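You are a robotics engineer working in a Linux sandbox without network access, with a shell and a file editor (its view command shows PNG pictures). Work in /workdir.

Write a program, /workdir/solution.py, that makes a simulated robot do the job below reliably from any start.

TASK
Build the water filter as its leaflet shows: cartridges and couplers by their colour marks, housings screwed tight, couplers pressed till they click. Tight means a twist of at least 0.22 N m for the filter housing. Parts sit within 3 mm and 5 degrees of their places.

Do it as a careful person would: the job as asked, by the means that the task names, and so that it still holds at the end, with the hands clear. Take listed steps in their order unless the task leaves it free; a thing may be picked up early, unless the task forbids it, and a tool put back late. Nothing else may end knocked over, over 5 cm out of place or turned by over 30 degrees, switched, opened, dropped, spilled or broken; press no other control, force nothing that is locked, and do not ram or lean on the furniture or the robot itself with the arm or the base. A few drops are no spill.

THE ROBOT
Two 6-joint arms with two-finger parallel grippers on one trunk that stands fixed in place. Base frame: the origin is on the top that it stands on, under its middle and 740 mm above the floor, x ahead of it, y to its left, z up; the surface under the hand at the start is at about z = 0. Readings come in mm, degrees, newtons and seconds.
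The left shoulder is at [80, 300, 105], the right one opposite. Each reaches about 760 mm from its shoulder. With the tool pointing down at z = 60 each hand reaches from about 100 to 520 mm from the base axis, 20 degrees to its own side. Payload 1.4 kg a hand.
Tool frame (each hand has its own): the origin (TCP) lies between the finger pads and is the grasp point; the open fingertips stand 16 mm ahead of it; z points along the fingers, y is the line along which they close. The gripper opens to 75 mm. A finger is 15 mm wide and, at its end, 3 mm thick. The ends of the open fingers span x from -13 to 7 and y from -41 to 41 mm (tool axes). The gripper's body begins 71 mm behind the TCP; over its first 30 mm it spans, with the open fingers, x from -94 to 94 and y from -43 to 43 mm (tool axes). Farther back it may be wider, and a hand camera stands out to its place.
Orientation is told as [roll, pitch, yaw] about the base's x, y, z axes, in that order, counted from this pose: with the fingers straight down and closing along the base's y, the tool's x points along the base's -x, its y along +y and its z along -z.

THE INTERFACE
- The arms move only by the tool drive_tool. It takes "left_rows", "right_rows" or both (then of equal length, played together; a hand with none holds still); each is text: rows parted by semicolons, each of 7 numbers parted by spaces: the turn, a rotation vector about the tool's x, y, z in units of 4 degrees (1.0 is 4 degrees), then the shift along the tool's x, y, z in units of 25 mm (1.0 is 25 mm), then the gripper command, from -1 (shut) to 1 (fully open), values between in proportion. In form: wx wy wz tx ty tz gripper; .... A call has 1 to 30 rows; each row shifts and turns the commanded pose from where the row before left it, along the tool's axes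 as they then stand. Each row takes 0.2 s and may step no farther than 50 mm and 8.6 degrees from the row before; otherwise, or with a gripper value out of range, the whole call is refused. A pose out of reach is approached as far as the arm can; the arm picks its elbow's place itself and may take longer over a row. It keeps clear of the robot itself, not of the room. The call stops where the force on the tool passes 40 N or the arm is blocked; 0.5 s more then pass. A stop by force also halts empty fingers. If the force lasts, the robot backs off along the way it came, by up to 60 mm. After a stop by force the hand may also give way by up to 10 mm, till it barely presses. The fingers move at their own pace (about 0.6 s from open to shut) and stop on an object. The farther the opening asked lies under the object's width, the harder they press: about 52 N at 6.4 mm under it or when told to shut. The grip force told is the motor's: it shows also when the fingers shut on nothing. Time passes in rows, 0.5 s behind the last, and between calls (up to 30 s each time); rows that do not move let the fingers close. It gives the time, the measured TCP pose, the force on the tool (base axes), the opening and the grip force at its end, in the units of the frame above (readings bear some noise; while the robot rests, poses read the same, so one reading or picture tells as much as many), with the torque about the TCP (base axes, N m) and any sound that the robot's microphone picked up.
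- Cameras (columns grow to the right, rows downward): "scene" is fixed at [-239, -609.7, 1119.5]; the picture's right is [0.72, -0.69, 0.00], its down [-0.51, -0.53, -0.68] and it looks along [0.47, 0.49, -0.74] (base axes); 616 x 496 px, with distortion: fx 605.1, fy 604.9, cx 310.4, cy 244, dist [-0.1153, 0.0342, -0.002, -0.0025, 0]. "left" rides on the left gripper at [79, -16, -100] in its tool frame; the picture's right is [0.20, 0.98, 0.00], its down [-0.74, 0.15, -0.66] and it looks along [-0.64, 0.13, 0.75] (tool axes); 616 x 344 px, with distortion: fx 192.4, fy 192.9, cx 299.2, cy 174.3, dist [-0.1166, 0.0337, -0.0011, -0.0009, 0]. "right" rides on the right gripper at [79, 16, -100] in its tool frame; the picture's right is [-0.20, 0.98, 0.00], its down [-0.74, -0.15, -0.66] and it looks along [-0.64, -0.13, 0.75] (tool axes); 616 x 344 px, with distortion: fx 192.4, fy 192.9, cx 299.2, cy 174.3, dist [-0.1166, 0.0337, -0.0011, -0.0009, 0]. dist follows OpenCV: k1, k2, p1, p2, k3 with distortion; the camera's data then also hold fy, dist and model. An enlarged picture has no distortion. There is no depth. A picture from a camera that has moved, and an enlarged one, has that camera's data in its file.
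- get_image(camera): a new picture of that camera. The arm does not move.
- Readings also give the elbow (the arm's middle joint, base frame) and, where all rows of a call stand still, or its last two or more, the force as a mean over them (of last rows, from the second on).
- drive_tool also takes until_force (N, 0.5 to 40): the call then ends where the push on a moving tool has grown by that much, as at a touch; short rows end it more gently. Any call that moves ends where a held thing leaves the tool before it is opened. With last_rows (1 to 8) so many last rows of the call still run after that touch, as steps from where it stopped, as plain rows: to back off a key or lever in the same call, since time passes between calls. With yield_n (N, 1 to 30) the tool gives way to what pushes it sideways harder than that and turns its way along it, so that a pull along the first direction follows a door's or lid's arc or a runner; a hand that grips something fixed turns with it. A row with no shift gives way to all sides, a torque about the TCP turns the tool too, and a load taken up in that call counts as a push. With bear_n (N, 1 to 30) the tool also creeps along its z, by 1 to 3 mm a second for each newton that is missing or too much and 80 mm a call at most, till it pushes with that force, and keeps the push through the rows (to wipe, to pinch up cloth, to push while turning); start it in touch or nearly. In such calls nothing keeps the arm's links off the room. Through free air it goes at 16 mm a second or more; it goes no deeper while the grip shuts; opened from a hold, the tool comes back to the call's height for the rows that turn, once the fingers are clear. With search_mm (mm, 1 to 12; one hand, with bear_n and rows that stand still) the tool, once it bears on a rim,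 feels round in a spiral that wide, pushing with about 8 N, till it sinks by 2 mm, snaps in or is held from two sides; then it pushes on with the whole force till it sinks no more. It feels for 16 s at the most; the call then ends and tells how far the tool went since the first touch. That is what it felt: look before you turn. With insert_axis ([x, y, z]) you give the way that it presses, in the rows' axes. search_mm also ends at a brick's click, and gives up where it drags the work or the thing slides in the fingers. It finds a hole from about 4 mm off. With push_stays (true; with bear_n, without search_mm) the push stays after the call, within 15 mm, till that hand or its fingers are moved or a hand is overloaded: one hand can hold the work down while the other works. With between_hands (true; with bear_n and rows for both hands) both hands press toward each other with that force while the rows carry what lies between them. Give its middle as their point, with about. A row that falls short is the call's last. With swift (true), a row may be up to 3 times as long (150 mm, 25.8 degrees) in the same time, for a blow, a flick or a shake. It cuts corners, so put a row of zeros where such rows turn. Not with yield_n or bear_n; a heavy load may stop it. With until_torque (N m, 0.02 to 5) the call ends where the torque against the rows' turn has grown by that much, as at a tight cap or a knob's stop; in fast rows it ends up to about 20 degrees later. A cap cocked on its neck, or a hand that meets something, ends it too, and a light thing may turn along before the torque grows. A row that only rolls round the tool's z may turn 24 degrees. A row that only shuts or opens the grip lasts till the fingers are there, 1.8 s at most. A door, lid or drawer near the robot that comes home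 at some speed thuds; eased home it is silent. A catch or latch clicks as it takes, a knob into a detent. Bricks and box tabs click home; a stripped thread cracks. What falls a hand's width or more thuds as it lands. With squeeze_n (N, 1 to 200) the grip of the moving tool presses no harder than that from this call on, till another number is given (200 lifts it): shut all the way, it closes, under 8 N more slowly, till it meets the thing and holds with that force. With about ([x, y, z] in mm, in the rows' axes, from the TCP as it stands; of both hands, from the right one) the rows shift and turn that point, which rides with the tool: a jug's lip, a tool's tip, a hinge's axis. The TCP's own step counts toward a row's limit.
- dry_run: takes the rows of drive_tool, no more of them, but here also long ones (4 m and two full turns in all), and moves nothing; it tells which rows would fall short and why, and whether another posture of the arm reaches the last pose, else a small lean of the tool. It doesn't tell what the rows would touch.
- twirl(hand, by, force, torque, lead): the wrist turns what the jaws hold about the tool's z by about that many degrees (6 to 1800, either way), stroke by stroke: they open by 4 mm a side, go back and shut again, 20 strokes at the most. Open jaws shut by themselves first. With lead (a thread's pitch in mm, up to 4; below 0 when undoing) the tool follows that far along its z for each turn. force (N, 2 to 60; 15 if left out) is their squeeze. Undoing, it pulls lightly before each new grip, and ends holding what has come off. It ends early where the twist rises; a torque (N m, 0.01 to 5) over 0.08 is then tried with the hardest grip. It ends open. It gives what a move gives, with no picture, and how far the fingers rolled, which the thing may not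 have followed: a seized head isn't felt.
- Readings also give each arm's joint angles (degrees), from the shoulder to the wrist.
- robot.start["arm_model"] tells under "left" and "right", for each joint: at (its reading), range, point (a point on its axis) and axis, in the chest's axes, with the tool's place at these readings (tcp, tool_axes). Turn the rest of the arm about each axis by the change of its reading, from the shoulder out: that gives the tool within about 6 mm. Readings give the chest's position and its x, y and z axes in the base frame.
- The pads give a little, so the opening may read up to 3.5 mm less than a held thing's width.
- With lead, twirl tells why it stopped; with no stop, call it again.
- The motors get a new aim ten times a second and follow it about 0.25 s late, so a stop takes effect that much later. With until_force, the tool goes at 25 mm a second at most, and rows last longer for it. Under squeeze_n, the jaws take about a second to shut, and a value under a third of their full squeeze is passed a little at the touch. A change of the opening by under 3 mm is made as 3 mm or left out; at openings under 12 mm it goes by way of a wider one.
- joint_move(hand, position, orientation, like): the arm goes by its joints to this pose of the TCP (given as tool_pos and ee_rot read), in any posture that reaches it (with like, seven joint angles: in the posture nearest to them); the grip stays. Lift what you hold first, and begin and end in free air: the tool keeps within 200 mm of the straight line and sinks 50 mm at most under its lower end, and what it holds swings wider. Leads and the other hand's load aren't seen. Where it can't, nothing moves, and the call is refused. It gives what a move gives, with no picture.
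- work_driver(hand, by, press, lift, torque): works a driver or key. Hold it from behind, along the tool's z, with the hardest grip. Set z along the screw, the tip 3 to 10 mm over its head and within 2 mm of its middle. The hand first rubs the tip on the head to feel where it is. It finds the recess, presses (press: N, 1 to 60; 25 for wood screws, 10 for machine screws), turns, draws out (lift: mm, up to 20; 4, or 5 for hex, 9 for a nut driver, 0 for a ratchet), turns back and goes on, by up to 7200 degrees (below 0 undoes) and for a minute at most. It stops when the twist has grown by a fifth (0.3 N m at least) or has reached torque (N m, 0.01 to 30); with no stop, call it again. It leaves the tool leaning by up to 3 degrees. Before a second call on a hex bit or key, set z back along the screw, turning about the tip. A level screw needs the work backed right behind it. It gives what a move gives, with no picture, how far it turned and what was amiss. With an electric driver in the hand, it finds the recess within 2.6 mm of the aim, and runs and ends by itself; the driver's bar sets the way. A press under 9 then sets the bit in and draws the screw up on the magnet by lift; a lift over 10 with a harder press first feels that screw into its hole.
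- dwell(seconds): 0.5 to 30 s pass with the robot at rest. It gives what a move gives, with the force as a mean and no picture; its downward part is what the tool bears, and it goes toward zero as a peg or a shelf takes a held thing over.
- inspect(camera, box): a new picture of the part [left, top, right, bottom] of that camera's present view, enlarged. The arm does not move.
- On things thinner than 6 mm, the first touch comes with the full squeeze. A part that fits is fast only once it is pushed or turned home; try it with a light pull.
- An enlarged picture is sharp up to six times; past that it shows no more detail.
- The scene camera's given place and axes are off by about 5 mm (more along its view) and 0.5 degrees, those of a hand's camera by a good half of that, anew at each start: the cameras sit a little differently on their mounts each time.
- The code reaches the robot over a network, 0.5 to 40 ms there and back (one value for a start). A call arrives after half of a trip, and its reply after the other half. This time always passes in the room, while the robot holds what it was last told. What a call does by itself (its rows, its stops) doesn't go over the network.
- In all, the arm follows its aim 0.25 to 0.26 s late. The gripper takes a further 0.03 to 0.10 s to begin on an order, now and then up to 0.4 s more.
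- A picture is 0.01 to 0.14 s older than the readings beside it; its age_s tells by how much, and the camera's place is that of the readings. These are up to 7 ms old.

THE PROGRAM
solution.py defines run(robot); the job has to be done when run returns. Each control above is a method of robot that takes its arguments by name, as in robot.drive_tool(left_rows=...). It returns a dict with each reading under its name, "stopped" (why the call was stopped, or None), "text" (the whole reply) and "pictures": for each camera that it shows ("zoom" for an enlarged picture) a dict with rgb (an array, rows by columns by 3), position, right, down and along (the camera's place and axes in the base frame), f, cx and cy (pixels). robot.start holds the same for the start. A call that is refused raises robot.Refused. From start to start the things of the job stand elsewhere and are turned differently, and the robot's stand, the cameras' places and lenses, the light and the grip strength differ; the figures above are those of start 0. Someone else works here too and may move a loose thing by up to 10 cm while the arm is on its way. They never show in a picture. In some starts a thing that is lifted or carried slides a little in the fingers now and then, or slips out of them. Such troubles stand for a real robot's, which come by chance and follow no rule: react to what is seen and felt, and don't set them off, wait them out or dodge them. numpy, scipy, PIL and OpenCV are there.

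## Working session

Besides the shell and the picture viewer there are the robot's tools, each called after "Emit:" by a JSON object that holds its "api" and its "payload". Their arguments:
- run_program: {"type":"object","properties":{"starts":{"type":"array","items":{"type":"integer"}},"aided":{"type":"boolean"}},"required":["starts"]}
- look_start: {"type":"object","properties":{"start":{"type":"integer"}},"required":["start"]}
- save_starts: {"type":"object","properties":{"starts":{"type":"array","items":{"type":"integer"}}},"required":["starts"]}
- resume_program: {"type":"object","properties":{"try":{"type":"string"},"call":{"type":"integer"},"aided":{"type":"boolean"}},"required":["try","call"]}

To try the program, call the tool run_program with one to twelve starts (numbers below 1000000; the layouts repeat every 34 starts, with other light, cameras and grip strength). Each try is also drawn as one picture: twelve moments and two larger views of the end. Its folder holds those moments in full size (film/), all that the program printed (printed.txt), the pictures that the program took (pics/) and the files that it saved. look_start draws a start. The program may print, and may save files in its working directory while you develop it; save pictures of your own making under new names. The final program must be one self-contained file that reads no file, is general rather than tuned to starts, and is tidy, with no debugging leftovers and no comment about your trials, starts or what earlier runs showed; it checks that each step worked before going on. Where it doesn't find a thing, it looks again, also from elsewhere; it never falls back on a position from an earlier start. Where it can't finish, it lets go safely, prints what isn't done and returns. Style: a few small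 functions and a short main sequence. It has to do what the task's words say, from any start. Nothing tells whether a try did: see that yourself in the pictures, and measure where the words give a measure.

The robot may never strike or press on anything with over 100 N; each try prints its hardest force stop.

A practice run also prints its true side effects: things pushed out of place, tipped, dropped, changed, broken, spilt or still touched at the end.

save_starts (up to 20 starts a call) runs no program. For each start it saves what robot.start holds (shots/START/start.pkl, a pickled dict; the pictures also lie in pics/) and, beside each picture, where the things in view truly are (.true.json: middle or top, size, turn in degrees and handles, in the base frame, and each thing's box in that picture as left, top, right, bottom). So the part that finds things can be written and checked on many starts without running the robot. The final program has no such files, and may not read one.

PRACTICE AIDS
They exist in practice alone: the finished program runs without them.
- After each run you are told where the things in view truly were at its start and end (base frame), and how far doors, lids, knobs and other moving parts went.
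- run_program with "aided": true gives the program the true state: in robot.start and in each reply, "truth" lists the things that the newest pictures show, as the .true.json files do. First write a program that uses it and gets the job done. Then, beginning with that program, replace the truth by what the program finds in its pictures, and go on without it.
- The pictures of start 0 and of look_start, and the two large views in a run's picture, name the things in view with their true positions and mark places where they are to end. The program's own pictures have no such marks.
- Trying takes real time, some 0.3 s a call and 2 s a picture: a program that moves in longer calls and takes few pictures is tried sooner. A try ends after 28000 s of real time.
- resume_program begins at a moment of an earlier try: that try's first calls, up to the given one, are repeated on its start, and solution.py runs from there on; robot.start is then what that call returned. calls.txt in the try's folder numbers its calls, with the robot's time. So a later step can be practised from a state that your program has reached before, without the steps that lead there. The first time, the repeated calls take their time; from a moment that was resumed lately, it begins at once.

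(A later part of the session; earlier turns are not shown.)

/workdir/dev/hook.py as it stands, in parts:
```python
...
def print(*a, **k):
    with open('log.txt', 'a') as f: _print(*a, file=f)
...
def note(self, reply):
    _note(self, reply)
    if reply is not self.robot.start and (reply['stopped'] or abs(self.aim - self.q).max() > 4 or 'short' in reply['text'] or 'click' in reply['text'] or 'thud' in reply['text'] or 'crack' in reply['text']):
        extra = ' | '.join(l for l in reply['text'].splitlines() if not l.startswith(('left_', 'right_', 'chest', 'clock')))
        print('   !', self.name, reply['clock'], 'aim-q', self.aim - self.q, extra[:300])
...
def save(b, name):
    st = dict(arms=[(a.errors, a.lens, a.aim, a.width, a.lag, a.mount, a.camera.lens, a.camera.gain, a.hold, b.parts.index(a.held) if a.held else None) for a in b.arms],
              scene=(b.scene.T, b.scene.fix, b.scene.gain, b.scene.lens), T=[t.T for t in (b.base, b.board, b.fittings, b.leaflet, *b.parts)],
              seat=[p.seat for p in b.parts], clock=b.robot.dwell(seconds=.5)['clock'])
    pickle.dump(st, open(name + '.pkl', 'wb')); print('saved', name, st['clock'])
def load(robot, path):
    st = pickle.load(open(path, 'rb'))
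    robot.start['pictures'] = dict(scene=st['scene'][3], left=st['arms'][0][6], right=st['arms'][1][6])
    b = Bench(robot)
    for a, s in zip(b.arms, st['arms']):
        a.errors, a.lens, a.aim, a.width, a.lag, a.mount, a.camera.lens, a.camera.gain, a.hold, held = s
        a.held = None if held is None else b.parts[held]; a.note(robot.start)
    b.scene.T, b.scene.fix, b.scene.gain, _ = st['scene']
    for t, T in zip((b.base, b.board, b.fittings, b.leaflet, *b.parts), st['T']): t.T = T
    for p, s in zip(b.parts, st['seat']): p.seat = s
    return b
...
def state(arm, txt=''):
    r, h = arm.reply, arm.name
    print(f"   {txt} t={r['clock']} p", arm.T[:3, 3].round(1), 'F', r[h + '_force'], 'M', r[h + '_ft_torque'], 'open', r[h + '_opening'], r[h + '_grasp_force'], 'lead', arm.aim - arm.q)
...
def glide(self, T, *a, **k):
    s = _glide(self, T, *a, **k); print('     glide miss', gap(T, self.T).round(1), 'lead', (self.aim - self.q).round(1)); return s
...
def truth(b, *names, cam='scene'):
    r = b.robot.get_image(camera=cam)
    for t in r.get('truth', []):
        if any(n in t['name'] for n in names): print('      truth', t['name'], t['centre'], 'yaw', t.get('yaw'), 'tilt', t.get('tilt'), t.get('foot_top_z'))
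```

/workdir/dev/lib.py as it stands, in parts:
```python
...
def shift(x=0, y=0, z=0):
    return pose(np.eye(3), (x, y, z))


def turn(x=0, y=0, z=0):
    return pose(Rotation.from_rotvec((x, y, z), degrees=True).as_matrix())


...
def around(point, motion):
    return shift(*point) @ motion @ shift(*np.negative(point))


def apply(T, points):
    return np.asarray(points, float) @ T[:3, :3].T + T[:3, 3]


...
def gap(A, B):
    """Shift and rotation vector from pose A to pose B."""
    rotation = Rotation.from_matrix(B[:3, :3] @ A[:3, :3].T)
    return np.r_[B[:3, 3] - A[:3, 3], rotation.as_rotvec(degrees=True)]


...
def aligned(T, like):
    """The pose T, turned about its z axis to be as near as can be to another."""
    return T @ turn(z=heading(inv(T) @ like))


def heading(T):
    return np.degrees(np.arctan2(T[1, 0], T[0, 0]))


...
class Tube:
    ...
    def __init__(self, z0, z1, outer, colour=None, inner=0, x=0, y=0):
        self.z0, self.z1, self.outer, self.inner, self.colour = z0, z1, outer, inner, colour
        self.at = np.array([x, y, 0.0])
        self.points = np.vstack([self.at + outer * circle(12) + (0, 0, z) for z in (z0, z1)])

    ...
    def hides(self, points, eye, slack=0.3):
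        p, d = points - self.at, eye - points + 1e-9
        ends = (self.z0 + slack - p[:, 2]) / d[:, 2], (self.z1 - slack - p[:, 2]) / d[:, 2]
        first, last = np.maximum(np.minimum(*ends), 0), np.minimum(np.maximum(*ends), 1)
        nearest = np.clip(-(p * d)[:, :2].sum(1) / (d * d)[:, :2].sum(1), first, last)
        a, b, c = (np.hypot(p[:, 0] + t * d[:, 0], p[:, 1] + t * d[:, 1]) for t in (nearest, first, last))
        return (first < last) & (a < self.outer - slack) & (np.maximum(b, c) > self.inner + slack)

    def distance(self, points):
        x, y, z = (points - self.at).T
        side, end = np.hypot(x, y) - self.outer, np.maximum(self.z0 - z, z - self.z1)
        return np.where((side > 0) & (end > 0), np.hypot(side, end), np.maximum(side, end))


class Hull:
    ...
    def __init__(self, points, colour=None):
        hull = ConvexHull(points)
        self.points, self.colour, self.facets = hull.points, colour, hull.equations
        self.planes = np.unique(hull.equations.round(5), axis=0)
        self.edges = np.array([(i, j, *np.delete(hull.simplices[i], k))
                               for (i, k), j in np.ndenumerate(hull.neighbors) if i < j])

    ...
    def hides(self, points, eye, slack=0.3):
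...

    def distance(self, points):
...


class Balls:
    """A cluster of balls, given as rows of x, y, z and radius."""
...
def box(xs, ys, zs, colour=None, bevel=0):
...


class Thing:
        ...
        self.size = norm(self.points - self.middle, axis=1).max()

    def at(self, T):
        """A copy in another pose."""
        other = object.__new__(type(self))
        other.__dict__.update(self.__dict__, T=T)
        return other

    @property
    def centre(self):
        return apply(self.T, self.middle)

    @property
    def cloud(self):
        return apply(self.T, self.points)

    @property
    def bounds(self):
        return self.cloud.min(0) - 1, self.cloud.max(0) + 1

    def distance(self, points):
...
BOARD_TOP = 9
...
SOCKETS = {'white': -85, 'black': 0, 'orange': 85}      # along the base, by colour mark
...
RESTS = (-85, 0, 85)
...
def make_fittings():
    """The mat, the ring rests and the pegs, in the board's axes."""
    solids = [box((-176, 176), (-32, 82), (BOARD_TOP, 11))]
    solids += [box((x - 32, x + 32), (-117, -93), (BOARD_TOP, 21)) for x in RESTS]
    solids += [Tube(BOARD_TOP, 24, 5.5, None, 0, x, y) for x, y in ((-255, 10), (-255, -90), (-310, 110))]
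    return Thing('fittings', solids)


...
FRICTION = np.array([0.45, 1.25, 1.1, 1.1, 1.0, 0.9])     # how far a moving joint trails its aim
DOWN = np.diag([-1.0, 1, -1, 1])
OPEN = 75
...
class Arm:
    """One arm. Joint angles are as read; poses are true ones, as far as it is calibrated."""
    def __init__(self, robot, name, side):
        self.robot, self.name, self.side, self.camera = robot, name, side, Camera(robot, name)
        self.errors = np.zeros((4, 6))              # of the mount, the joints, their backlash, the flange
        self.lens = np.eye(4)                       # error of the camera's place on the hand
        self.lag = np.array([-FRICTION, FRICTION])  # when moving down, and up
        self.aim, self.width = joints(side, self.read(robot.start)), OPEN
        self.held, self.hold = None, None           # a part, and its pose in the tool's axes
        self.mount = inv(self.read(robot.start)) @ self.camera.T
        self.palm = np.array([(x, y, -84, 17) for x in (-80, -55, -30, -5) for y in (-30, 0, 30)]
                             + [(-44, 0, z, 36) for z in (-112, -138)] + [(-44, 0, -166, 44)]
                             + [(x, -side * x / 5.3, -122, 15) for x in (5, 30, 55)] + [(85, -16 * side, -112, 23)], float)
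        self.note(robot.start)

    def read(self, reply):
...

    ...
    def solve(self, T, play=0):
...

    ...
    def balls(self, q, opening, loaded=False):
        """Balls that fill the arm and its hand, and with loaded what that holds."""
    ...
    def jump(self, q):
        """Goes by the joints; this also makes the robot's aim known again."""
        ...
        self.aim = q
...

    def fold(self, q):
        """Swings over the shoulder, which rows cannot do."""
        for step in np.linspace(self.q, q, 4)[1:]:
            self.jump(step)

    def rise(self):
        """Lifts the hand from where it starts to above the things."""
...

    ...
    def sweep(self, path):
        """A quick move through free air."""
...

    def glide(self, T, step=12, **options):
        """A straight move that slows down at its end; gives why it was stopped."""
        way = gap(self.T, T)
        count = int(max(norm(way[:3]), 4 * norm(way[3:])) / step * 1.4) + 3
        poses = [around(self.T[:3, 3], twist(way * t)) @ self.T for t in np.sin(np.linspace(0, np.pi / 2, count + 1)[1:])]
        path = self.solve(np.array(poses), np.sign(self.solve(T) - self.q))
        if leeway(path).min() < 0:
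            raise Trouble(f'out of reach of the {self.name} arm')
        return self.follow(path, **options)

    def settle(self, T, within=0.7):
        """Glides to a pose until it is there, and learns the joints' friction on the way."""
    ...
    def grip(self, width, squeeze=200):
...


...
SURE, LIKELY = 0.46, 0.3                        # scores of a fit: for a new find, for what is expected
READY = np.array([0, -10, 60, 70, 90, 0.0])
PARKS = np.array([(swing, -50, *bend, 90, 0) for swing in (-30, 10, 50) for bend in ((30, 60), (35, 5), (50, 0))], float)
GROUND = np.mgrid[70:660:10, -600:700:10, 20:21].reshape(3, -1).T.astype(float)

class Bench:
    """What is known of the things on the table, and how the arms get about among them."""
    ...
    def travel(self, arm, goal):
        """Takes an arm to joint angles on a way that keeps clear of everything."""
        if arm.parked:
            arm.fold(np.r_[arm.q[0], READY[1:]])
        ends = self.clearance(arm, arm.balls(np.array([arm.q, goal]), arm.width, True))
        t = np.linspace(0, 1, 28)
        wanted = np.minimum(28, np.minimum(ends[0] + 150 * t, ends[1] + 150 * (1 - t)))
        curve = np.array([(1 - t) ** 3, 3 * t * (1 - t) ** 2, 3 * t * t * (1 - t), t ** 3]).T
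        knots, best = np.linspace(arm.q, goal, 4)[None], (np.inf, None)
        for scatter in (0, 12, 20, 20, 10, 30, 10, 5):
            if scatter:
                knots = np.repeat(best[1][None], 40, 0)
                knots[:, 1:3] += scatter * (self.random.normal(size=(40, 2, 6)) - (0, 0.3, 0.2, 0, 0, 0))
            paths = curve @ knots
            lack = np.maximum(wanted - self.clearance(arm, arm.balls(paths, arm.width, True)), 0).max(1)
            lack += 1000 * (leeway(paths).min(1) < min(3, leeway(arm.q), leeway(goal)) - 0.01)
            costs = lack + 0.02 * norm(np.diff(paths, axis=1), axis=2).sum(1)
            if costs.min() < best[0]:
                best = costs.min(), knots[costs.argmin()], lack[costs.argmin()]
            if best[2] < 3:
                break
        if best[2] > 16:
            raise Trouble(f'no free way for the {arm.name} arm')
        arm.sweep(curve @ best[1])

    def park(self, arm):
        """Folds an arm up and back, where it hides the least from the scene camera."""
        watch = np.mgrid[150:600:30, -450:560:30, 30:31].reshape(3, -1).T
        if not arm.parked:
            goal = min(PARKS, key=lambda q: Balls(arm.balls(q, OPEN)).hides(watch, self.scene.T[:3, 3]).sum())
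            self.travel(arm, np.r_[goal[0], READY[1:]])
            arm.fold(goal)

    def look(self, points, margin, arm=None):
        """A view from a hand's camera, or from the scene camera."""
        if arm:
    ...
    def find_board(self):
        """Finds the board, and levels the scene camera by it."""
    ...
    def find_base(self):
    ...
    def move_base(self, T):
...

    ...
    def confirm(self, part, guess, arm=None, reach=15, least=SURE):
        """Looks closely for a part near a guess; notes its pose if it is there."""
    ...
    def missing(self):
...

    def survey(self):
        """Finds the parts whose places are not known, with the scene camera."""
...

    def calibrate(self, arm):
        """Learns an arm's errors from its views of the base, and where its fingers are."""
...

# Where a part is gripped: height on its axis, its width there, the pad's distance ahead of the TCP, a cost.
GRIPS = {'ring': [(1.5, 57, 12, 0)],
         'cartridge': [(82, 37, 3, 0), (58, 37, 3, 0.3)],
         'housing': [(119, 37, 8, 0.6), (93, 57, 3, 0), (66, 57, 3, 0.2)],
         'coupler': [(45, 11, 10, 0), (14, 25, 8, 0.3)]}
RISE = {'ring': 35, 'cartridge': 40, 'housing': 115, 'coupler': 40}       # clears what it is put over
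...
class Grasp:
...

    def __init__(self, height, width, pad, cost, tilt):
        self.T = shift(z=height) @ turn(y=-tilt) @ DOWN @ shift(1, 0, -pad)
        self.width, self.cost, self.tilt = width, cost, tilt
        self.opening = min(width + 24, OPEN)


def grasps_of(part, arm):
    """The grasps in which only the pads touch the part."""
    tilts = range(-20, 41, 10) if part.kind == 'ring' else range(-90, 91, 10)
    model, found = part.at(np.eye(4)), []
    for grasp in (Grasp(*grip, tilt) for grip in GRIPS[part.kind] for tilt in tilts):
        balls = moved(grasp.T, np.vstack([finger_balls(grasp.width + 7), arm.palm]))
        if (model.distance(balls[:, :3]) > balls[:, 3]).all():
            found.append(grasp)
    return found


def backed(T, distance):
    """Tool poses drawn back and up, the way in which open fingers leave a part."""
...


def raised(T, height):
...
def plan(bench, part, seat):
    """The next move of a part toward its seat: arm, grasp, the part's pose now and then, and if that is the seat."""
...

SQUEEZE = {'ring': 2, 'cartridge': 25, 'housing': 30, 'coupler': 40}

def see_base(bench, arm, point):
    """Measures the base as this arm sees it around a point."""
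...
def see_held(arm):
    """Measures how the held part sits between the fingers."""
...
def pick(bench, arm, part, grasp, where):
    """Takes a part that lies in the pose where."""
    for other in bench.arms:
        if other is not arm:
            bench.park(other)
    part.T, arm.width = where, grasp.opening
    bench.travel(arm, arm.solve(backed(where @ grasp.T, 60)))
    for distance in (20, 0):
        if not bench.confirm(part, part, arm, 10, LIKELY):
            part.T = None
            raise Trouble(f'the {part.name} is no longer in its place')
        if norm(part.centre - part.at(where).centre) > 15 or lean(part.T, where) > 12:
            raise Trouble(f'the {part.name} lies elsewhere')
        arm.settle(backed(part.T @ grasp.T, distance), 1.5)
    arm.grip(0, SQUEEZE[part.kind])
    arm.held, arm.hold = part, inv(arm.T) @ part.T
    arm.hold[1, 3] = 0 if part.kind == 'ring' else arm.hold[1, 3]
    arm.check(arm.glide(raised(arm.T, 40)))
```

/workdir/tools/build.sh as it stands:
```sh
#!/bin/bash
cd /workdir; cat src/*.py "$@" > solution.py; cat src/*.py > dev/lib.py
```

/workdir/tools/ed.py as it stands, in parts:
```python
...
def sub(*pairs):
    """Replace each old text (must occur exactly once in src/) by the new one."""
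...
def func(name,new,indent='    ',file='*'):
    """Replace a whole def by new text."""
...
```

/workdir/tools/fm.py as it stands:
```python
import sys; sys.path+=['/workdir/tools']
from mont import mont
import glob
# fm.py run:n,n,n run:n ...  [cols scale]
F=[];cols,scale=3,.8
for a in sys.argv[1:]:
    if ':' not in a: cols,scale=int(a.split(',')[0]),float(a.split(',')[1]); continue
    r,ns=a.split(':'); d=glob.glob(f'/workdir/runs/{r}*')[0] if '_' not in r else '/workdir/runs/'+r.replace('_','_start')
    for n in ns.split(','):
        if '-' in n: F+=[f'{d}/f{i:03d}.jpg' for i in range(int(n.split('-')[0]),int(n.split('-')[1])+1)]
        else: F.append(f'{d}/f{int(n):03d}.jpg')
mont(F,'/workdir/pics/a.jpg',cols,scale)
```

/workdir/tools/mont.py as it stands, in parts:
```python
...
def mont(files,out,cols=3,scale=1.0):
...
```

```bash
cd /workdir; cat runs/023_start27/log.txt | cut -c1-200; python tools/fm.py 023_27:1,3,5-10 3,0.8
```

```text
  f1 base n1 s0.57 at [431.   80.5  38.9] moved [-1.3  2.3  1.1] lean 0.7
  f2 held black ring s0.74 change [-0.18  0.1   0.07 -0.05  0.07 -0.01]
     glide miss [-0.4 -0.9 -2.7  0.   0.2  0.5] lead [-0.5 -1.3  0.5 -0.7 -0.7 -0.6]
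     glide miss [ 0.2  0.6 -2.3  0.5  0.1  0.1] lead [-0.5 -1.7  0.5  0.9  0.5 -0.7]
     glide miss [-0.1 -0.4 -1.2 -0.1  0.  -0.1] lead [-0.6 -1.6  0.2 -0.4 -0.9 -0.7]
     glide miss [ 0.2  1.2 -0.7  0.3  0.1  0. ] lead [-0.4  0.9 -1.   0.8  0.6 -0.6]
    t=290.8 p [482.2 160.8  80.5] F [-8.9, 3.9, -3.0] M [-0.11, -0.07, 0.05] open 4.3 11.6 lead [-0.45  0.93 -1.01  0.82  0.61 -0.61]
  f3 base n1 s0.53 at [431.6  81.9  38.7] moved [ 0.6  1.4 -0.3] lean 0.9
  f4 held black ring s0.76 change [-0.   -0.17  0.21  0.09 -0.08  0.01]
     glide miss [ 0.1  0.8  2.2 -0.2  0.1  0. ] lead [-0.4 -1.5  0.6 -0.9  0.9 -0.5]
     glide miss [-1.4 -1.3 -1.4 -0.2  0.2 -0.1] lead [ 0.   1.   0.3 -0.7  0.8  0.5]
     glide miss [ 0.8  1.1 -1.  -0.1 -0.   0.1] lead [-0.2  1.  -1.1  1.1  0.9 -0.6]
     glide miss [-0.5  0.4  0.8 -0.1  0.1  0. ] lead [ 0.  -1.4 -1.1  0.9  1.   0.6]
    t=297.9 p [482.2 161.   78.6] F [4.2, -2.1, -1.9] M [-0.15, 0.03, -0.08] open 4.3 12.2 lead [ 0.02 -1.39 -1.11  0.86  0.97  0.65]
  f5 base n1 s0.52 at [431.4  80.4  38.8] moved [-0.2 -1.5  0.1] lean 1.0
     glide miss [-0.9  1.3 -0.1  0.1  0.3 -0.1] lead [ 0.1  1.   0.1 -0.9  0.9  0.8]
     glide miss [-0.7  0.3 -0.   0.1  0.   0.4] lead [-0.   1.  -1.  -1.1  0.8  0.3]
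     glide miss [-0.9 -0.7 -0.3 -0.3  0.1  0.1] lead [-0.  -1.3 -0.  -1.  -0.9 -0.7]
     glide miss [ 0.5 -0.   0.1  0.1 -0.1 -0.1] lead [-0.   1.  -1.1  1.   0.6 -0.6]
    t=303.8 p [482.9 159.2  73.1] F [-1.8, 0.8, -0.6] M [-0.09, -0.03, 0.06] open 4.3 12.7 lead [-0.01  1.   -1.09  1.01  0.62 -0.58]
  f6 snap low
     glide miss [-0.7  0.1  0.7 -0.3  0.  -0. ] lead [-0.1  1.4 -1.5  1.2 -0.9 -0.5]
     glide miss [ 0.2  1.4  2.   0.  -0.3  0.2] lead [-0.1  1.7 -1.6  1.2  0.4  0.3]
     glide miss [ 0.3 -0.2 -0.1 -0.2  0.3  0.1] lead [-0.1  1.3 -1.  -1.5 -0.6 -0.5]
    t=308.3 p [485.2 159.1  72.4] F [-11.1, 5.8, -2.1] M [0.03, -0.01, 0.01] open 4.1 12.0 lead [-0.14  1.33 -0.96 -1.45 -0.58 -0.46]
  f7 snap back
  f8 held black ring s0.75 change [ 0.43 -0.01 -1.95  3.91  0.36  0.71]
  f9 snap open
     glide miss [-1.9  0.3 -3.2  0.   0.5 -0. ] lead [-0.1  1.5 -2.   1.5 -0.7 -0.4]
  f10 black ring n1 s0.49 at [460.7 159.6  44.3] moved [-0.8 -0.3 -0.4] lean 0.9
[-0.77 -0.3  -0.39 -0.1   0.03 -0.  ]
      truth seal ring [446.0, 161.0, 43.0] yaw -91.0 tilt 0 [41.0, 44.0]
      truth seal ring [260.0, 109.0, 23.0] yaw -91.0 tilt 0 [21.0, 24.0]
      truth seal ring [258.0, 24.0, 23.0] yaw -91.0 tilt 0 [21.0, 24.0]
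saved one 317.1
```

View /workdir/pics/a.jpg

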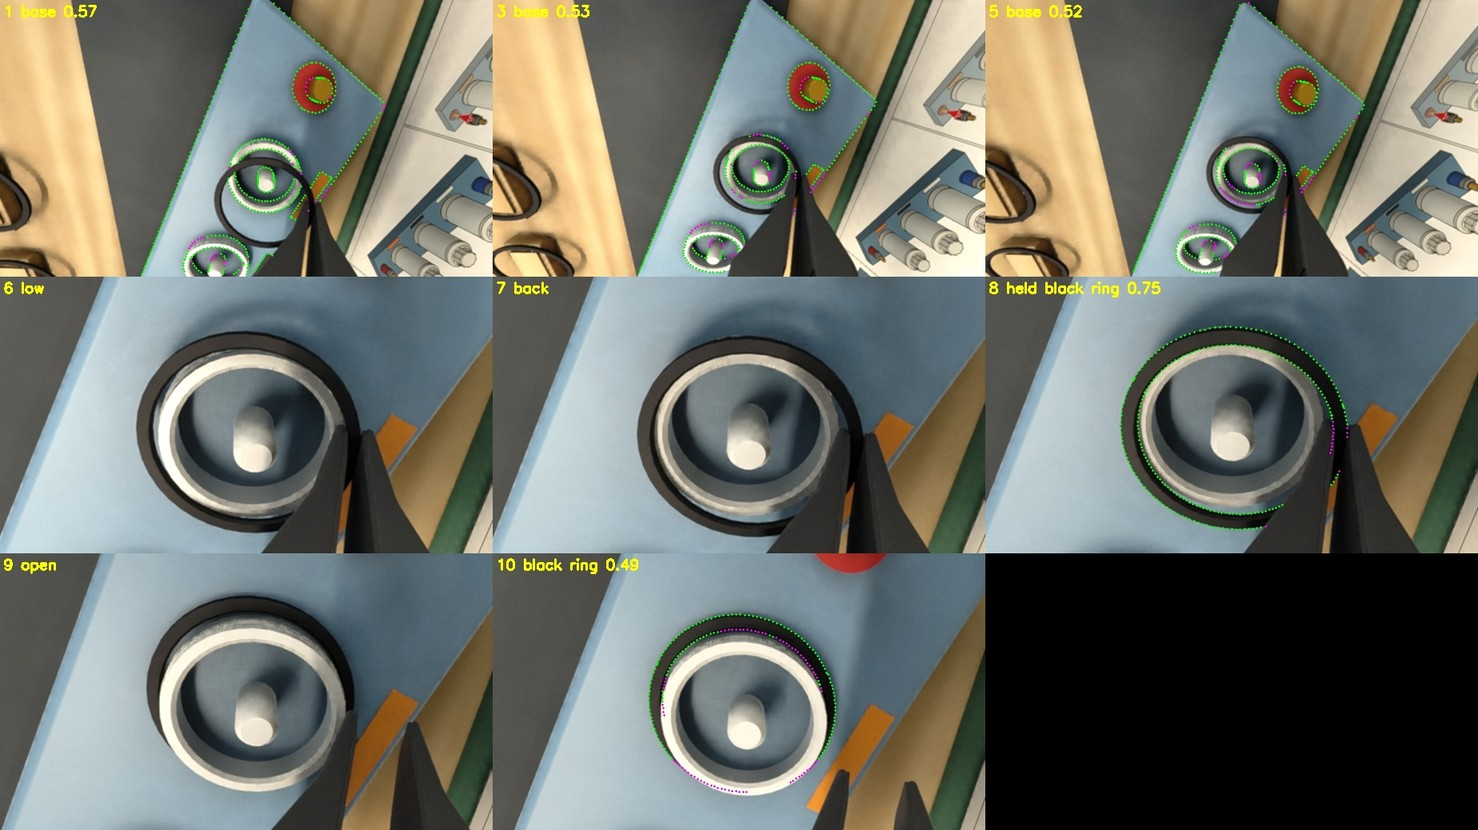

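```bash
cd /workdir
python - <<'EOF'
import sys; sys.path+=['tools']
from ed import *
sub("""# Where a part is gripped: height on its axis, its width there, the pad's distance ahead of the TCP, a cost.
GRIPS = {'ring': [(1.5, 57, 12, 0)],
         'cartridge': [(82, 37, 3, 0), (58, 37, 3, 0.3)],
         'housing': [(119, 37, 8, 0.6), (93, 57, 3, 0), (66, 57, 3, 0.2)],
         'coupler': [(45, 11, 10, 0), (14, 25, 8, 0.3)]}""",
"""# Where a part is gripped: how high on its axis, how far aside, its width there, how far ahead of the TCP; a cost.
GRIPS = {'ring': [(1.5, 26.75, 4, 12, 0), (1.5, -26.75, 4, 12, 0)],
         'cartridge': [(82, 0, 37, 3, 0), (58, 0, 37, 3, 0.3)],
         'housing': [(119, 0, 37, 8, 0.6), (93, 0, 57, 3, 0), (66, 0, 57, 3, 0.2)],
         'coupler': [(45, 0, 11, 10, 0), (14, 0, 25, 8, 0.3)]}""",
"""    def __init__(self, height, width, pad, cost, tilt):
        self.T = shift(z=height) @ turn(y=-tilt) @ DOWN @ shift(1, 0, -pad)
        self.width, self.cost, self.tilt = width, cost, tilt
        self.opening = min(width + 24, OPEN)""",
"""    def __init__(self, height, aside, width, pad, cost, tilt):
        self.T = shift(0, aside, height) @ turn(y=-tilt) @ DOWN @ shift(1, 0, -pad)
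        self.aside, self.width, self.cost, self.tilt = aside, width, cost, tilt
        self.opening = 14 if aside else min(width + 24, OPEN)""",
"if (model.distance(balls[:, :3]) > balls[:, 3]).all():","if grasp.aside or (model.distance(balls[:, :3]) > balls[:, 3]).all():",
"""    solids += [box((x - 32, x + 32), (-117, -93), (BOARD_TOP, 21)) for x in RESTS]
""","""    solids += [box((x - 32, x + 32), (-117, -93), (BOARD_TOP, 23)) for x in RESTS]
""",
"SQUEEZE = {'ring': 2,","SQUEEZE = {'ring': 10,",
"    arm.hold[1, 3] = 0 if part.kind == 'ring' else arm.hold[1, 3]\n","")
EOF
grep -n "317.1" runs/023_start27/calls.txt
cat > dev/t3.py <<'EOF'
def run(robot):
    b = load(robot, '/workdir/runs/023_start27/one.pkl')
    try:
        b.parts[0].seat = shift(85); b.move_base(b.base.T)
        for ring, x in ((b.parts[1], 0), (b.parts[2], -85)):
            arm, g, A, B, last = plan(b, ring, b.base.T @ shift(x, 0, 13)); print('PLAN', arm.name, g.tilt, g.aside, heading(A), heading(B), last)
            pick(b, arm, ring, g, A); state(arm, 'lifted'); see_held(arm)
            B = inv(b.base.T) @ B; side = np.sign(g.aside)
            def target(h, out=0):
                return b.base.T @ B @ shift(0, -side * out, 1.5 + h) @ around((0, g.aside, 0), turn(x=8 * side)) @ inv(arm.hold)
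            b.travel(arm, arm.solve(target(25)))
            for h, out in ((8, 2), (1, 2)):
                see_base(b, arm, apply(b.base.T, (x, 0, 0))); see_held(arm)
                arm.settle(target(h, out), 1.2); state(arm)
            arm.settle(target(0.5, -0.5), 1.2); state(arm)
            arm.grip(14); arm.held = None
            arm.glide(raised(arm.T, 40)); b.confirm(ring, ring.at(b.base.T @ shift(x)), arm, 10, LIKELY); print(gap(b.base.T @ shift(x), aligned(ring.T, b.base.T)))
            ring.seat = shift(x); b.move_base(b.base.T)
        truth(b, 'ring'); save(b, 'rings')
        for part in b.parts[3:6]:
            x = SOCKETS[part.colour]
            arm, g, A, B, last = plan(b, part, b.base.T @ shift(x)); print('PLAN', part.name, arm.name, g.tilt, g.T[2, 3], heading(A), heading(B), last)
            pick(b, arm, part, g, A); state(arm, 'lifted'); see_held(arm)
            B = inv(b.base.T) @ B
            def target(h): return b.base.T @ raised(B, h) @ inv(arm.hold)
            b.travel(arm, arm.solve(target(40)))
            for h in (27, 24):
                see_base(b, arm, apply(b.base.T, (x, 0, 0))); see_held(arm)
                arm.settle(target(h)); state(arm)
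            for h in (14, 6, 0, -4):
                s = arm.glide(target(h), 4); state(arm, f'h{h} {s}')
            see_held(arm)
            arm.grip(g.opening); arm.held = None
            arm.glide(backed(arm.T, 60)); b.confirm(part, part.at(b.base.T @ shift(x)), arm, 10, LIKELY); print(gap(b.base.T @ shift(x), aligned(part.T, b.base.T)))
            part.seat = shift(x); b.move_base(b.base.T)
            truth(b, 'cartridge'); save(b, part.colour)
    except Exception: print(traceback.format_exc())
EOF
tools/build.sh dev/hook.py dev/t3.py
```

```text
185:185 317.1 s dwell
```

Emit:
{"api": "resume_program", "payload": {"try": "023_start27", "call": 185, "aided": true}}

```text
start 27: the program ran to its end; ended at 355 s after 29 calls; force stops 0; side effects: none; picture: runs/024_start27/film.png
truly, at the start (base frame, mm): filter base middle [417.0, 81.0, 38.0], turned 70.0 degrees; seal ring middle [262.0, 194.0, 23.0], turned -91.0 degrees; sediment cartridge middle [344.0, 362.0, 57.0], turned -149.0 degrees; seal ring middle [260.0, 109.0, 23.0], turned -91.0 degrees; carbon cartridge middle [459.0, 439.0, 57.0], turned -69.0 degrees; seal ring middle [258.0, 24.0, 23.0], turned -91.0 degrees; resin cartridge middle [271.0, 330.0, 57.0], turned 52.0 degrees; filter housing middle [470.0, -140.0, 74.0], turned -91.0 degrees; filter housing middle [455.0, -252.0, 38.0], turned -52.0 degrees; filter housing middle [300.0, -137.0, 74.0], turned -91.0 degrees; inlet coupler middle [193.0, -83.0, 22.0], turned 161.0 degrees; outlet coupler middle [217.0, 267.0, 22.0], turned -47.0 degrees; water filter board middle [365.0, 107.0, 12.0], turned -91.0 degrees; water filter leaflet middle [649.0, 110.0, 133.0], turned -90.0 degrees; new impeller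 middle [239.0, -670.0, 13.0], turned -90.0 degrees
truly, at the end (base frame, mm): filter base middle [417.0, 81.0, 38.0], turned 70.0 degrees; seal ring middle [446.0, 161.0, 43.0], turned -91.0 degrees; sediment cartridge middle [344.0, 362.0, 57.0], turned -149.0 degrees; seal ring middle [415.0, 82.0, 43.0], turned -80.0 degrees; carbon cartridge middle [459.0, 439.0, 57.0], turned -69.0 degrees; seal ring middle [258.0, 24.0, 23.0], turned -91.0 degrees; resin cartridge middle [271.0, 330.0, 57.0], turned 52.0 degrees; filter housing middle [470.0, -140.0, 74.0], turned -91.0 degrees; filter housing middle [223.0, -479.0, 27.0], turned 50.0 degrees; filter housing middle [300.0, -137.0, 74.0], turned -91.0 degrees; inlet coupler middle [191.0, -87.0, 21.0], turned -108.0 degrees; outlet coupler middle [221.0, 270.0, 21.0], turned 42.0 degrees; water filter board middle [365.0, 107.0, 12.0], turned -91.0 degrees; water filter leaflet middle [649.0, 110.0, 133.0], turned -90.0 degrees
```

```bash
cd /workdir; grep -v "glide miss" runs/024_start27/log.txt | cut -c1-170
```

```text
PLAN left -10 26.75 73.3040697944132 84.22838731393071 True
  f1 black ring n1 s0.73 at [273.4 109.7  20.7] moved [ 2.   5.3 -5. ] lean 1.0
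  f2 black ring n1 s0.69 at [275.  110.6  20.4] moved [ 1.5  0.9 -0.3] lean 1.3
   lifted t=337.8 p [247.1 119.8  70.4] F [0.2, -0.3, -4.6] M [0.0, -0.1, 0.0] open 3.0 13.2 lead [-0.17 -0.83 -1.24  0.87 -0.61 -0.25]
  f3 held black ring s0.76 change [-0.94  0.71 -0.94  4.51 -1.59  0.73]
  f4 base n1 s0.56 at [430.2  81.2  37.7] moved [-1.2  0.8 -1.1] lean 1.8
  f5 held black ring s0.75 change [ 0.31 -0.02  0.01 -0.37  0.12 -0.07]
    t=346.0 p [407.7  83.3  76.7] F [7.7, -3.1, 0.9] M [-0.04, 0.08, -0.08] open 3.0 12.9 lead [ 0.01 -0.89  0.52 -0.64  0.59  0.64]
  f6 base n1 s0.57 at [430.   80.9  37.5] moved [-0.1 -0.3 -0.2] lean 2.0
  f7 held black ring s0.75 change [ 0.01 -0.05  0.19 -0.05 -0.02 -0.01]
    t=350.7 p [407.6  84.3  69.6] F [3.7, -2.2, 5.6] M [0.15, 0.03, 0.03] open 3.0 12.3 lead [ 0.04  0.8   1.13 -1.    0.8  -0.4 ]
    t=354.1 p [404.5  84.9  70.5] F [-8.0, 2.0, -1.6] M [-0.12, -0.09, -0.03] open 3.0 12.9 lead [ 0.17  1.37 -1.3   1.35  0.91  0.51]
Traceback (most recent call last):
  File "solution.py", line 1208, in run
    arm.glide(raised(arm.T, 40)); b.confirm(ring, ring.at(b.base.T @ shift(x)), arm, 10, LIKELY); print(gap(b.base.T @ shift(x), aligned(ring.T, b.base.T)))
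    ~~~~~~~~~^^^^^^^^^^^^^^^^^^^
  File "solution.py", line 1186, in glide
  File "solution.py", line 744, in glide
    raise Trouble(f'out of reach of the {self.name} arm')
<run_path>.Trouble: out of reach of the left arm
```

```bash
cd /workdir; sed -i 's/arm.glide(raised(arm.T, 40)); b.confirm(ring/arm.glide(backed(arm.T, 30)); b.confirm(ring/' dev/t3.py; tools/build.sh dev/hook.py dev/t3.py
```

```text
(no output)
```

Emit:
{"api": "resume_program", "payload": {"try": "023_start27", "call": 185, "aided": true}}

```text
start 27: the program ran to its end; ended at 372 s after 40 calls; force stops 0; side effects: none; picture: runs/025_start27/film.png
truly, at the start (base frame, mm): filter base middle [417.0, 81.0, 38.0], turned 70.0 degrees; seal ring middle [262.0, 194.0, 23.0], turned -91.0 degrees; sediment cartridge middle [344.0, 362.0, 57.0], turned -149.0 degrees; seal ring middle [260.0, 109.0, 23.0], turned -91.0 degrees; carbon cartridge middle [459.0, 439.0, 57.0], turned -69.0 degrees; seal ring middle [258.0, 24.0, 23.0], turned -91.0 degrees; resin cartridge middle [271.0, 330.0, 57.0], turned 52.0 degrees; filter housing middle [470.0, -140.0, 74.0], turned -91.0 degrees; filter housing middle [455.0, -252.0, 38.0], turned -52.0 degrees; filter housing middle [300.0, -137.0, 74.0], turned -91.0 degrees; inlet coupler middle [193.0, -83.0, 22.0], turned 161.0 degrees; outlet coupler middle [217.0, 267.0, 22.0], turned -47.0 degrees; water filter board middle [365.0, 107.0, 12.0], turned -91.0 degrees; water filter leaflet middle [649.0, 110.0, 133.0], turned -90.0 degrees; new impeller middle [239.0, -670.0, 13.0], turned -90.0 degrees
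truly, at the end (base frame, mm): filter base middle [417.0, 81.0, 38.0], turned 70.0 degrees; seal ring middle [446.0, 161.0, 43.0], turned -91.0 degrees; sediment cartridge middle [344.0, 362.0, 57.0], turned -149.0 degrees; seal ring middle [416.0, 81.0, 43.0], turned -81.0 degrees; carbon cartridge middle [459.0, 439.0, 57.0], turned -69.0 degrees; seal ring middle [258.0, 24.0, 23.0], turned -91.0 degrees; resin cartridge middle [271.0, 330.0, 57.0], turned 52.0 degrees; filter housing middle [470.0, -140.0, 74.0], turned -91.0 degrees; filter housing middle [223.0, -479.0, 27.0], turned 50.0 degrees; filter housing middle [300.0, -137.0, 74.0], turned -91.0 degrees; inlet coupler middle [191.0, -87.0, 21.0], turned -108.0 degrees; outlet coupler middle [221.0, 270.0, 21.0], turned 42.0 degrees
```

```bash
cd /workdir; grep -v "glide miss" runs/025_start27/log.txt | cut -c1-170 | tail -n +11
```

```text
    t=354.5 p [406.5  84.2  72.1] F [1.0, -0.9, 2.8] M [0.11, 0.06, 0.03] open 2.7 13.0 lead [-0.12  1.36  0.3  -0.77 -1.01 -0.35]
    t=359.1 p [404.6  83.5  70.3] F [3.8, -0.2, 4.6] M [0.18, -0.02, -0.08] open 2.7 13.2 lead [ 0.02  1.12  0.85  1.04 -0.92 -0.15]
  f8 black ring n1 s0.46 at [430.3  82.4  42.7] moved [0.7 2.9 0.3] lean 1.6
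[0.71 2.87 0.26 0.04 0.08 0.  ]
PLAN right 0 26.75 88.30240206519323 143.94724002358834 True
Traceback (most recent call last):
  File "solution.py", line 1198, in run
    pick(b, arm, ring, g, A); state(arm, 'lifted'); see_held(arm)
    ~~~~^^^^^^^^^^^^^^^^^^^^
  File "solution.py", line 1110, in pick
    bench.park(other)
    ~~~~~~~~~~^^^^^^^
  File "solution.py", line 838, in park
    arm.fold(goal)
    ~~~~~~~~^^^^^^
  File "solution.py", line 711, in fold
    self.jump(step)
    ~~~~~~~~~^^^^^^
  File "solution.py", line 705, in jump
    self.note(self.robot.joint_move(hand=self.name, position=T[:3, 3].tolist(), orientation=angles.tolist(),
              ~~~~~~~~~~~~~~~~~~~~~^^^^^^^^^^^^^^^^^^^^^^^^^^^^^^^^^^^^^^^^^^^^^^^^^^^^^^^^^^^^^^^^^^^^^^^^^
Refused: it found no way there; nothing moved
```

```bash
cd /workdir; python - <<'EOF'
import pickle,glob,numpy as np
P=[]
for f in sorted(glob.glob('shots/*/start.pkl')):
    s=pickle.load(open(f,'rb')); P.append([*s['pictures']['scene']['position'],*s['chest position'],*s['left_tool_pos']])
P=np.array(P); print(P.min(0),P.max(0),sep='\n')
import sys; sys.path+=['tools']
from mont import mont
mont([f'shots/{i}/pics/000_scene.png' for i in (1,2,5,6,9,12,15,19,22,25,30,32)],'pics/a.jpg',4,.6)
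EOF
```

```text
[-4.4160e+02 -1.1475e+03  6.3850e+02 -2.0000e-01 -2.0000e-01  1.0480e+02
  3.9620e+02  2.9170e+02  1.0510e+02]
[1.2940e+02 7.7800e+02 1.5104e+03 3.0000e-01 2.0000e-01 1.0520e+02
 3.9890e+02 2.9410e+02 1.3740e+02]
```

View /workdir/pics/a.jpg

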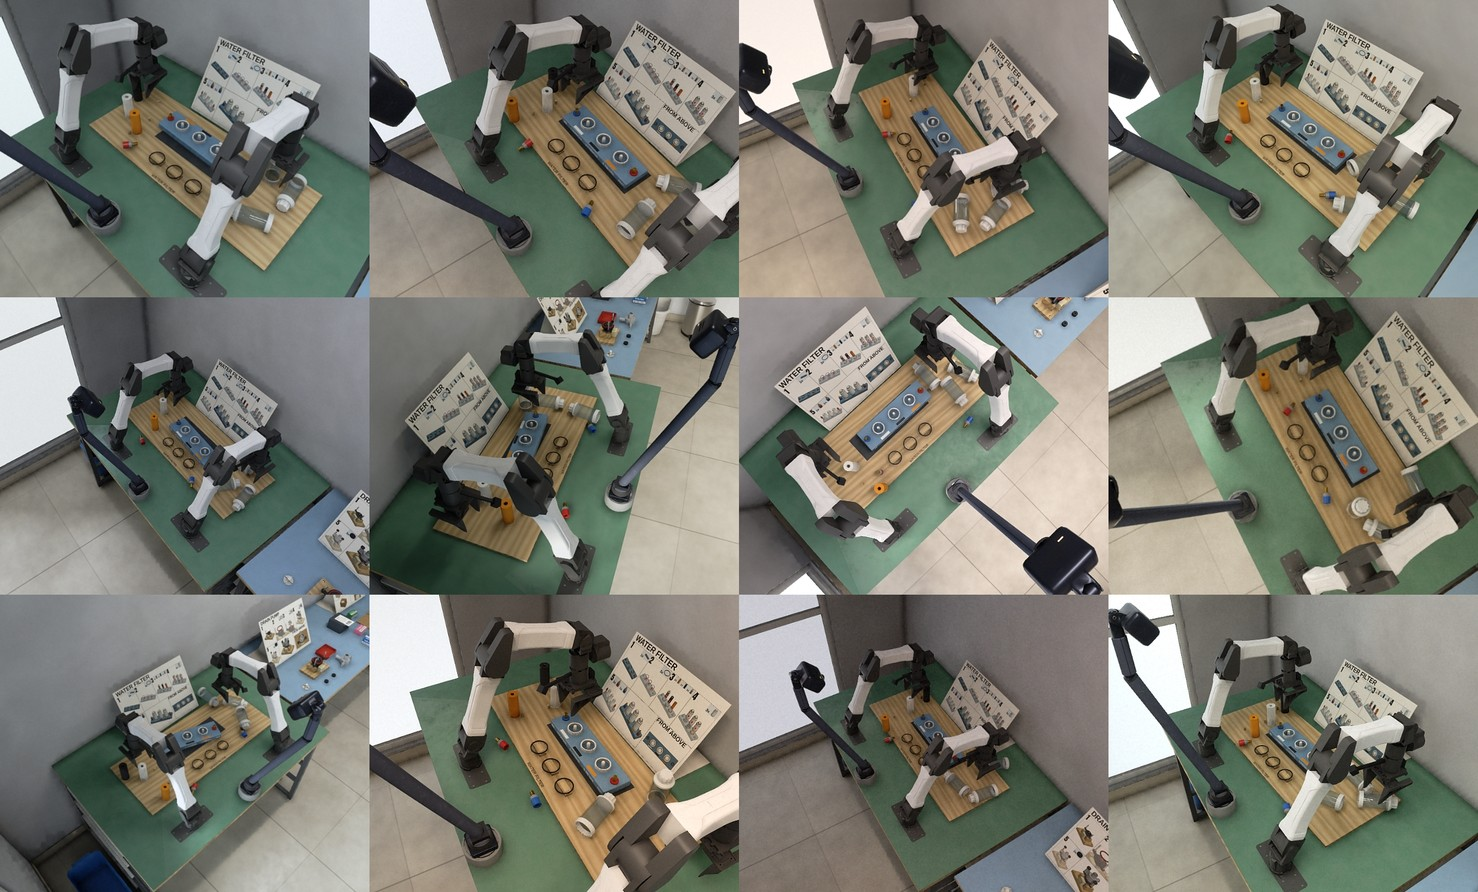

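```bash
cd /workdir; python - <<'EOF'
import sys; sys.path+=['tools']
from ed import *
sub("""READY = np.array([0, -10, 60, 70, 90, 0.0])
PARKS = np.array([(swing, -50, *bend, 90, 0) for swing in (-30, 10, 50) for bend in ((30, 60), (35, 5), (50, 0))], float)
""","""ALOFT = np.array([-10, -5, 40, 30, 90, 0.0])     # joint angles in which an arm swings clear of everything
PARKS = np.array([(swing, tip, 40, 25 - tip, 90, 0) for swing, tip in
                  ((-45, -5), (-45, 15), (-90, -5), (-140, -5), (-140, 15), (-140, 30))], float)
""",
"""        if arm.parked:
            arm.fold(np.r_[arm.q[0], READY[1:]])
""","""        if arm.parked:
            arm.sweep(np.linspace(arm.q, ALOFT, 20))
            arm.parked = False
""",
"""    @property
    def parked(self):
        return self.q[1:3].sum() < 10

""","",
"""    def fold(self, q):
        \"\"\"Swings over the shoulder, which rows cannot do.\"\"\"
        for step in np.linspace(self.q, q, 4)[1:]:
            self.jump(step)

""","",
"""        self.held, self.hold = None, None           # a part, and its pose in the tool's axes
""","""        self.held, self.hold = None, None           # a part, and its pose in the tool's axes
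        self.parked = False
""")
func('park','''
    def park(self, arm):
        """Swings an arm aside, to where it hides the least from the scene camera."""
        watch = np.mgrid[150:600:30, -450:560:30, 30:31].reshape(3, -1).T
        if not arm.parked:
            goal = min(PARKS, key=lambda q: Balls(arm.balls(q, OPEN)).hides(watch, self.scene.T[:3, 3]).sum())
            self.travel(arm, ALOFT)
            arm.sweep(np.linspace(arm.q, goal, 20))
            arm.parked = True
''')
EOF
tools/build.sh; cat > dev/k1.py <<'EOF'
import sys,pickle,glob; sys.path+=['/workdir/dev']
from lib import *
class R: pass
for n in range(34):
    if n==10: continue
    r=R(); r.start=pickle.load(open(f'/workdir/shots/{n}/start.pkl','rb')); b=Bench(r)
    watch = np.mgrid[150:600:30, -450:560:30, 30:31].reshape(3, -1).T; eye=b.scene.T[:3,3]
    out=[]
    for arm in b.arms:
        h=[Balls(arm.balls(q, OPEN)).hides(watch, eye).sum() for q in PARKS]; k=np.argmin(h)
        B=arm.balls(np.linspace(ALOFT,PARKS[k],20),OPEN)
        out+=[k,h[k],int((norm(B[...,:3]-eye,axis=-1)-B[...,3]).min()),int((abs(B[...,1])+B[...,3]).max())]
    print(n,eye.round(),*out, end=' | ' if n%2==0 else '\n')
EOF
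python dev/k1.py
```

```text
0 [-239. -610. 1120.] 4 0 1081 758 5 0 500 840 | 1 [-158. -486.  851.] 4 0 845 758 5 0 297 840
2 [-101. -343.  921.] 4 0 725 758 5 0 357 840 | 3 [  47.   34. 1096.] 2 0 514 642 0 0 552 568
4 [-290.  429.  720.] 5 46 206 840 5 0 801 840 | 5 [ -34. -666. 1218.] 0 0 1125 568 4 0 523 758
6 [-153. -379.  907.] 4 0 769 758 5 0 386 840 | 7 [ -96. -801. 1140.] 2 0 1216 642 4 0 478 758
8 [-298. -491.  638.] 5 4 834 840 1 82 394 686 | 9 [-374. -817. 1462.] 4 0 1467 758 5 0 862 840
11 [-245.  596. 1141.] 5 0 525 840 4 0 1082 758
12 [ -33.  748. 1049.] 4 0 370 758 0 0 1120 568 | 13 [-110.  431.  860.] 5 0 335 840 2 0 783 642
14 [ 35. 498. 923.] 4 0 253 758 0 0 835 568 | 15 [ 129.   55. 1070.] 0 0 453 568 0 0 518 568
16 [-361.  730.  886.] 5 22 295 840 4 0 1145 758 | 17 [-140.  672. 1275.] 4 0 589 758 2 0 1181 642
18 [ -55. -416.  844.] 4 0 750 758 4 0 245 758 | 19 [ 110. -171. 1058.] 0 0 601 568 0 0 399 568
20 [-264. -477.  676.] 5 2 819 840 5 50 152 840 | 21 [-409. -776. 1451.] 5 0 1443 840 5 0 854 840
22 [-442.  778. 1462.] 5 0 872 840 4 0 1463 758 | 23 [-250.  636. 1208.] 5 0 584 840 4 0 1148 758
24 [-134. -552.  709.] 4 0 863 758 5 0 150 840 | 25 [ -21. -428.  832.] 2 0 750 642 4 0 226 758
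26 [-188. -498.  685.] 5 0 820 840 5 16 158 840 | 27 [-414. -686.  954.] 5 3 1154 840 5 21 368 840
28 [ -347. -1148.  1108.] 4 0 1578 758 5 5 644 840 | 29 [ -342. -1023.  1310.] 4 0 1544 758 5 0 767 840
30 [-256. -965. 1445.] 4 0 1538 758 5 0 852 840 | 31 [  65.  -90. 1092.] 0 0 578 568 0 0 477 568
32 [-222. -840.  959.] 4 0 1217 758 5 0 356 840 | 33 [-245. -826. 1510.] 4 0 1463 758 5 0 885 840
```

```bash
cd /workdir; python - <<'EOF'
import sys; sys.path+=['tools']
from ed import *
sub("""ALOFT = np.array([-10, -5, 40, 30, 90, 0.0])     # joint angles in which an arm swings clear of everything
""","",
"""DOWN = np.diag""","""ALOFT = np.array([-10, -5, 40, 30, 90, 0.0])              # in these an arm swings clear of everything
DOWN = np.diag""",
"""            arm.sweep(np.linspace(arm.q, ALOFT, 20))
""","""            arm.swing(ALOFT)
""",
"            arm.sweep(np.linspace(arm.q, goal, 20))\n","            arm.swing(goal)\n",
"""    def glide(self, T, step=12""","""    def swing(self, q):
        \"\"\"Turns about the shoulder with the arm drawn in.\"\"\"
        corners = np.array([self.q, (self.q[0], *ALOFT[1:]), (q[0], *ALOFT[1:]), q])
        self.sweep(np.linspace(corners[:-1], corners[1:], 10, axis=1).reshape(-1, 6))

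    def glide(self, T, step=12""")
s=open('dev/hook.py').read()
s=s.replace("a.held = None if held is None else b.parts[held]; a.note(robot.start)","a.held = None if held is None else b.parts[held]; a.note(robot.start); a.parked = a.q[0] < -40 and a.q[2] < 45")
open('dev/hook.py','w').write(s)
EOF
cat > dev/t4.py <<'EOF'
def run(robot):
    b = Bench(robot)
    try:
        for arm in b.arms: arm.rise()
        for arm in b.arms: b.park(arm)
        b.find_board(); b.find_base()
        for p, x in zip(b.parts, RESTS): b.confirm(p, p.at(b.board.T @ shift(x, -105, 21)))
        b.survey(); print('missing', [p.name for p in b.missing()], time.process_time())
        for arm in b.arms:
            b.calibrate(arm); print(arm.errors, arm.lens[:3, 3], time.process_time(), arm.reply['clock']); b.park(arm)
        save(b, 'cal')
        for ring, x in zip(sorted(b.parts[:3], key=lambda p: p.centre[1]), sorted(SOCKETS.values(), key=lambda x: apply(b.base.T, (x, 0, 0))[1])):
            arm, g, A, B, last = plan(b, ring, b.base.T @ shift(x, 0, 13)); print('PLAN', arm.name, g.tilt, g.aside, heading(A), heading(B), last)
            pick(b, arm, ring, g, A); state(arm, 'lifted'); see_held(arm)
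            B = inv(b.base.T) @ B; side = np.sign(g.aside)
            def target(h, out=0):
                return b.base.T @ B @ shift(0, -side * out, 1.5 + h) @ around((0, g.aside, 0), turn(x=8 * side)) @ inv(arm.hold)
            b.travel(arm, arm.solve(target(25)))
            for h, out in ((8, 2), (1, 2)):
                see_base(b, arm, apply(b.base.T, (x, 0, 0))); see_held(arm)
                arm.settle(target(h, out), 1.2); state(arm)
            arm.settle(target(0.5, -0.5), 1.2); state(arm)
            arm.grip(14); arm.held = None
            arm.glide(backed(arm.T, 30)); b.confirm(ring, ring.at(b.base.T @ shift(x)), arm, 10, LIKELY); print(gap(b.base.T @ shift(x), aligned(ring.T, b.base.T)))
            ring.seat = shift(x); b.move_base(b.base.T)
        truth(b, 'ring'); save(b, 'rings')
        for part in b.parts[3:6]:
            x = SOCKETS[part.colour]
            arm, g, A, B, last = plan(b, part, b.base.T @ shift(x)); print('PLAN', part.name, arm.name, g.tilt, g.T[2, 3], heading(A), heading(B), last)
            if not last: continue
            pick(b, arm, part, g, A); state(arm, 'lifted'); see_held(arm)
            B = inv(b.base.T) @ B
            def target(h): return b.base.T @ raised(B, h) @ inv(arm.hold)
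            b.travel(arm, arm.solve(target(40)))
            for h in (27, 24):
                see_base(b, arm, apply(b.base.T, (x, 0, 0))); see_held(arm)
                arm.settle(target(h)); state(arm)
            for h in (14, 6, 0, -4):
                s = arm.glide(target(h), 4); state(arm, f'h{h} {s}')
            see_held(arm)
            arm.grip(g.opening); arm.held = None
            arm.glide(backed(arm.T, 60)); b.confirm(part, part.at(b.base.T @ shift(x)), arm, 10, LIKELY); print(gap(b.base.T @ shift(x), aligned(part.T, b.base.T)))
            part.seat = shift(x); b.move_base(b.base.T)
            truth(b, 'cartridge'); save(b, part.colour)
    except Exception: print(traceback.format_exc())
EOF
tools/build.sh dev/hook.py dev/t4.py
```

```text
(no output)
```

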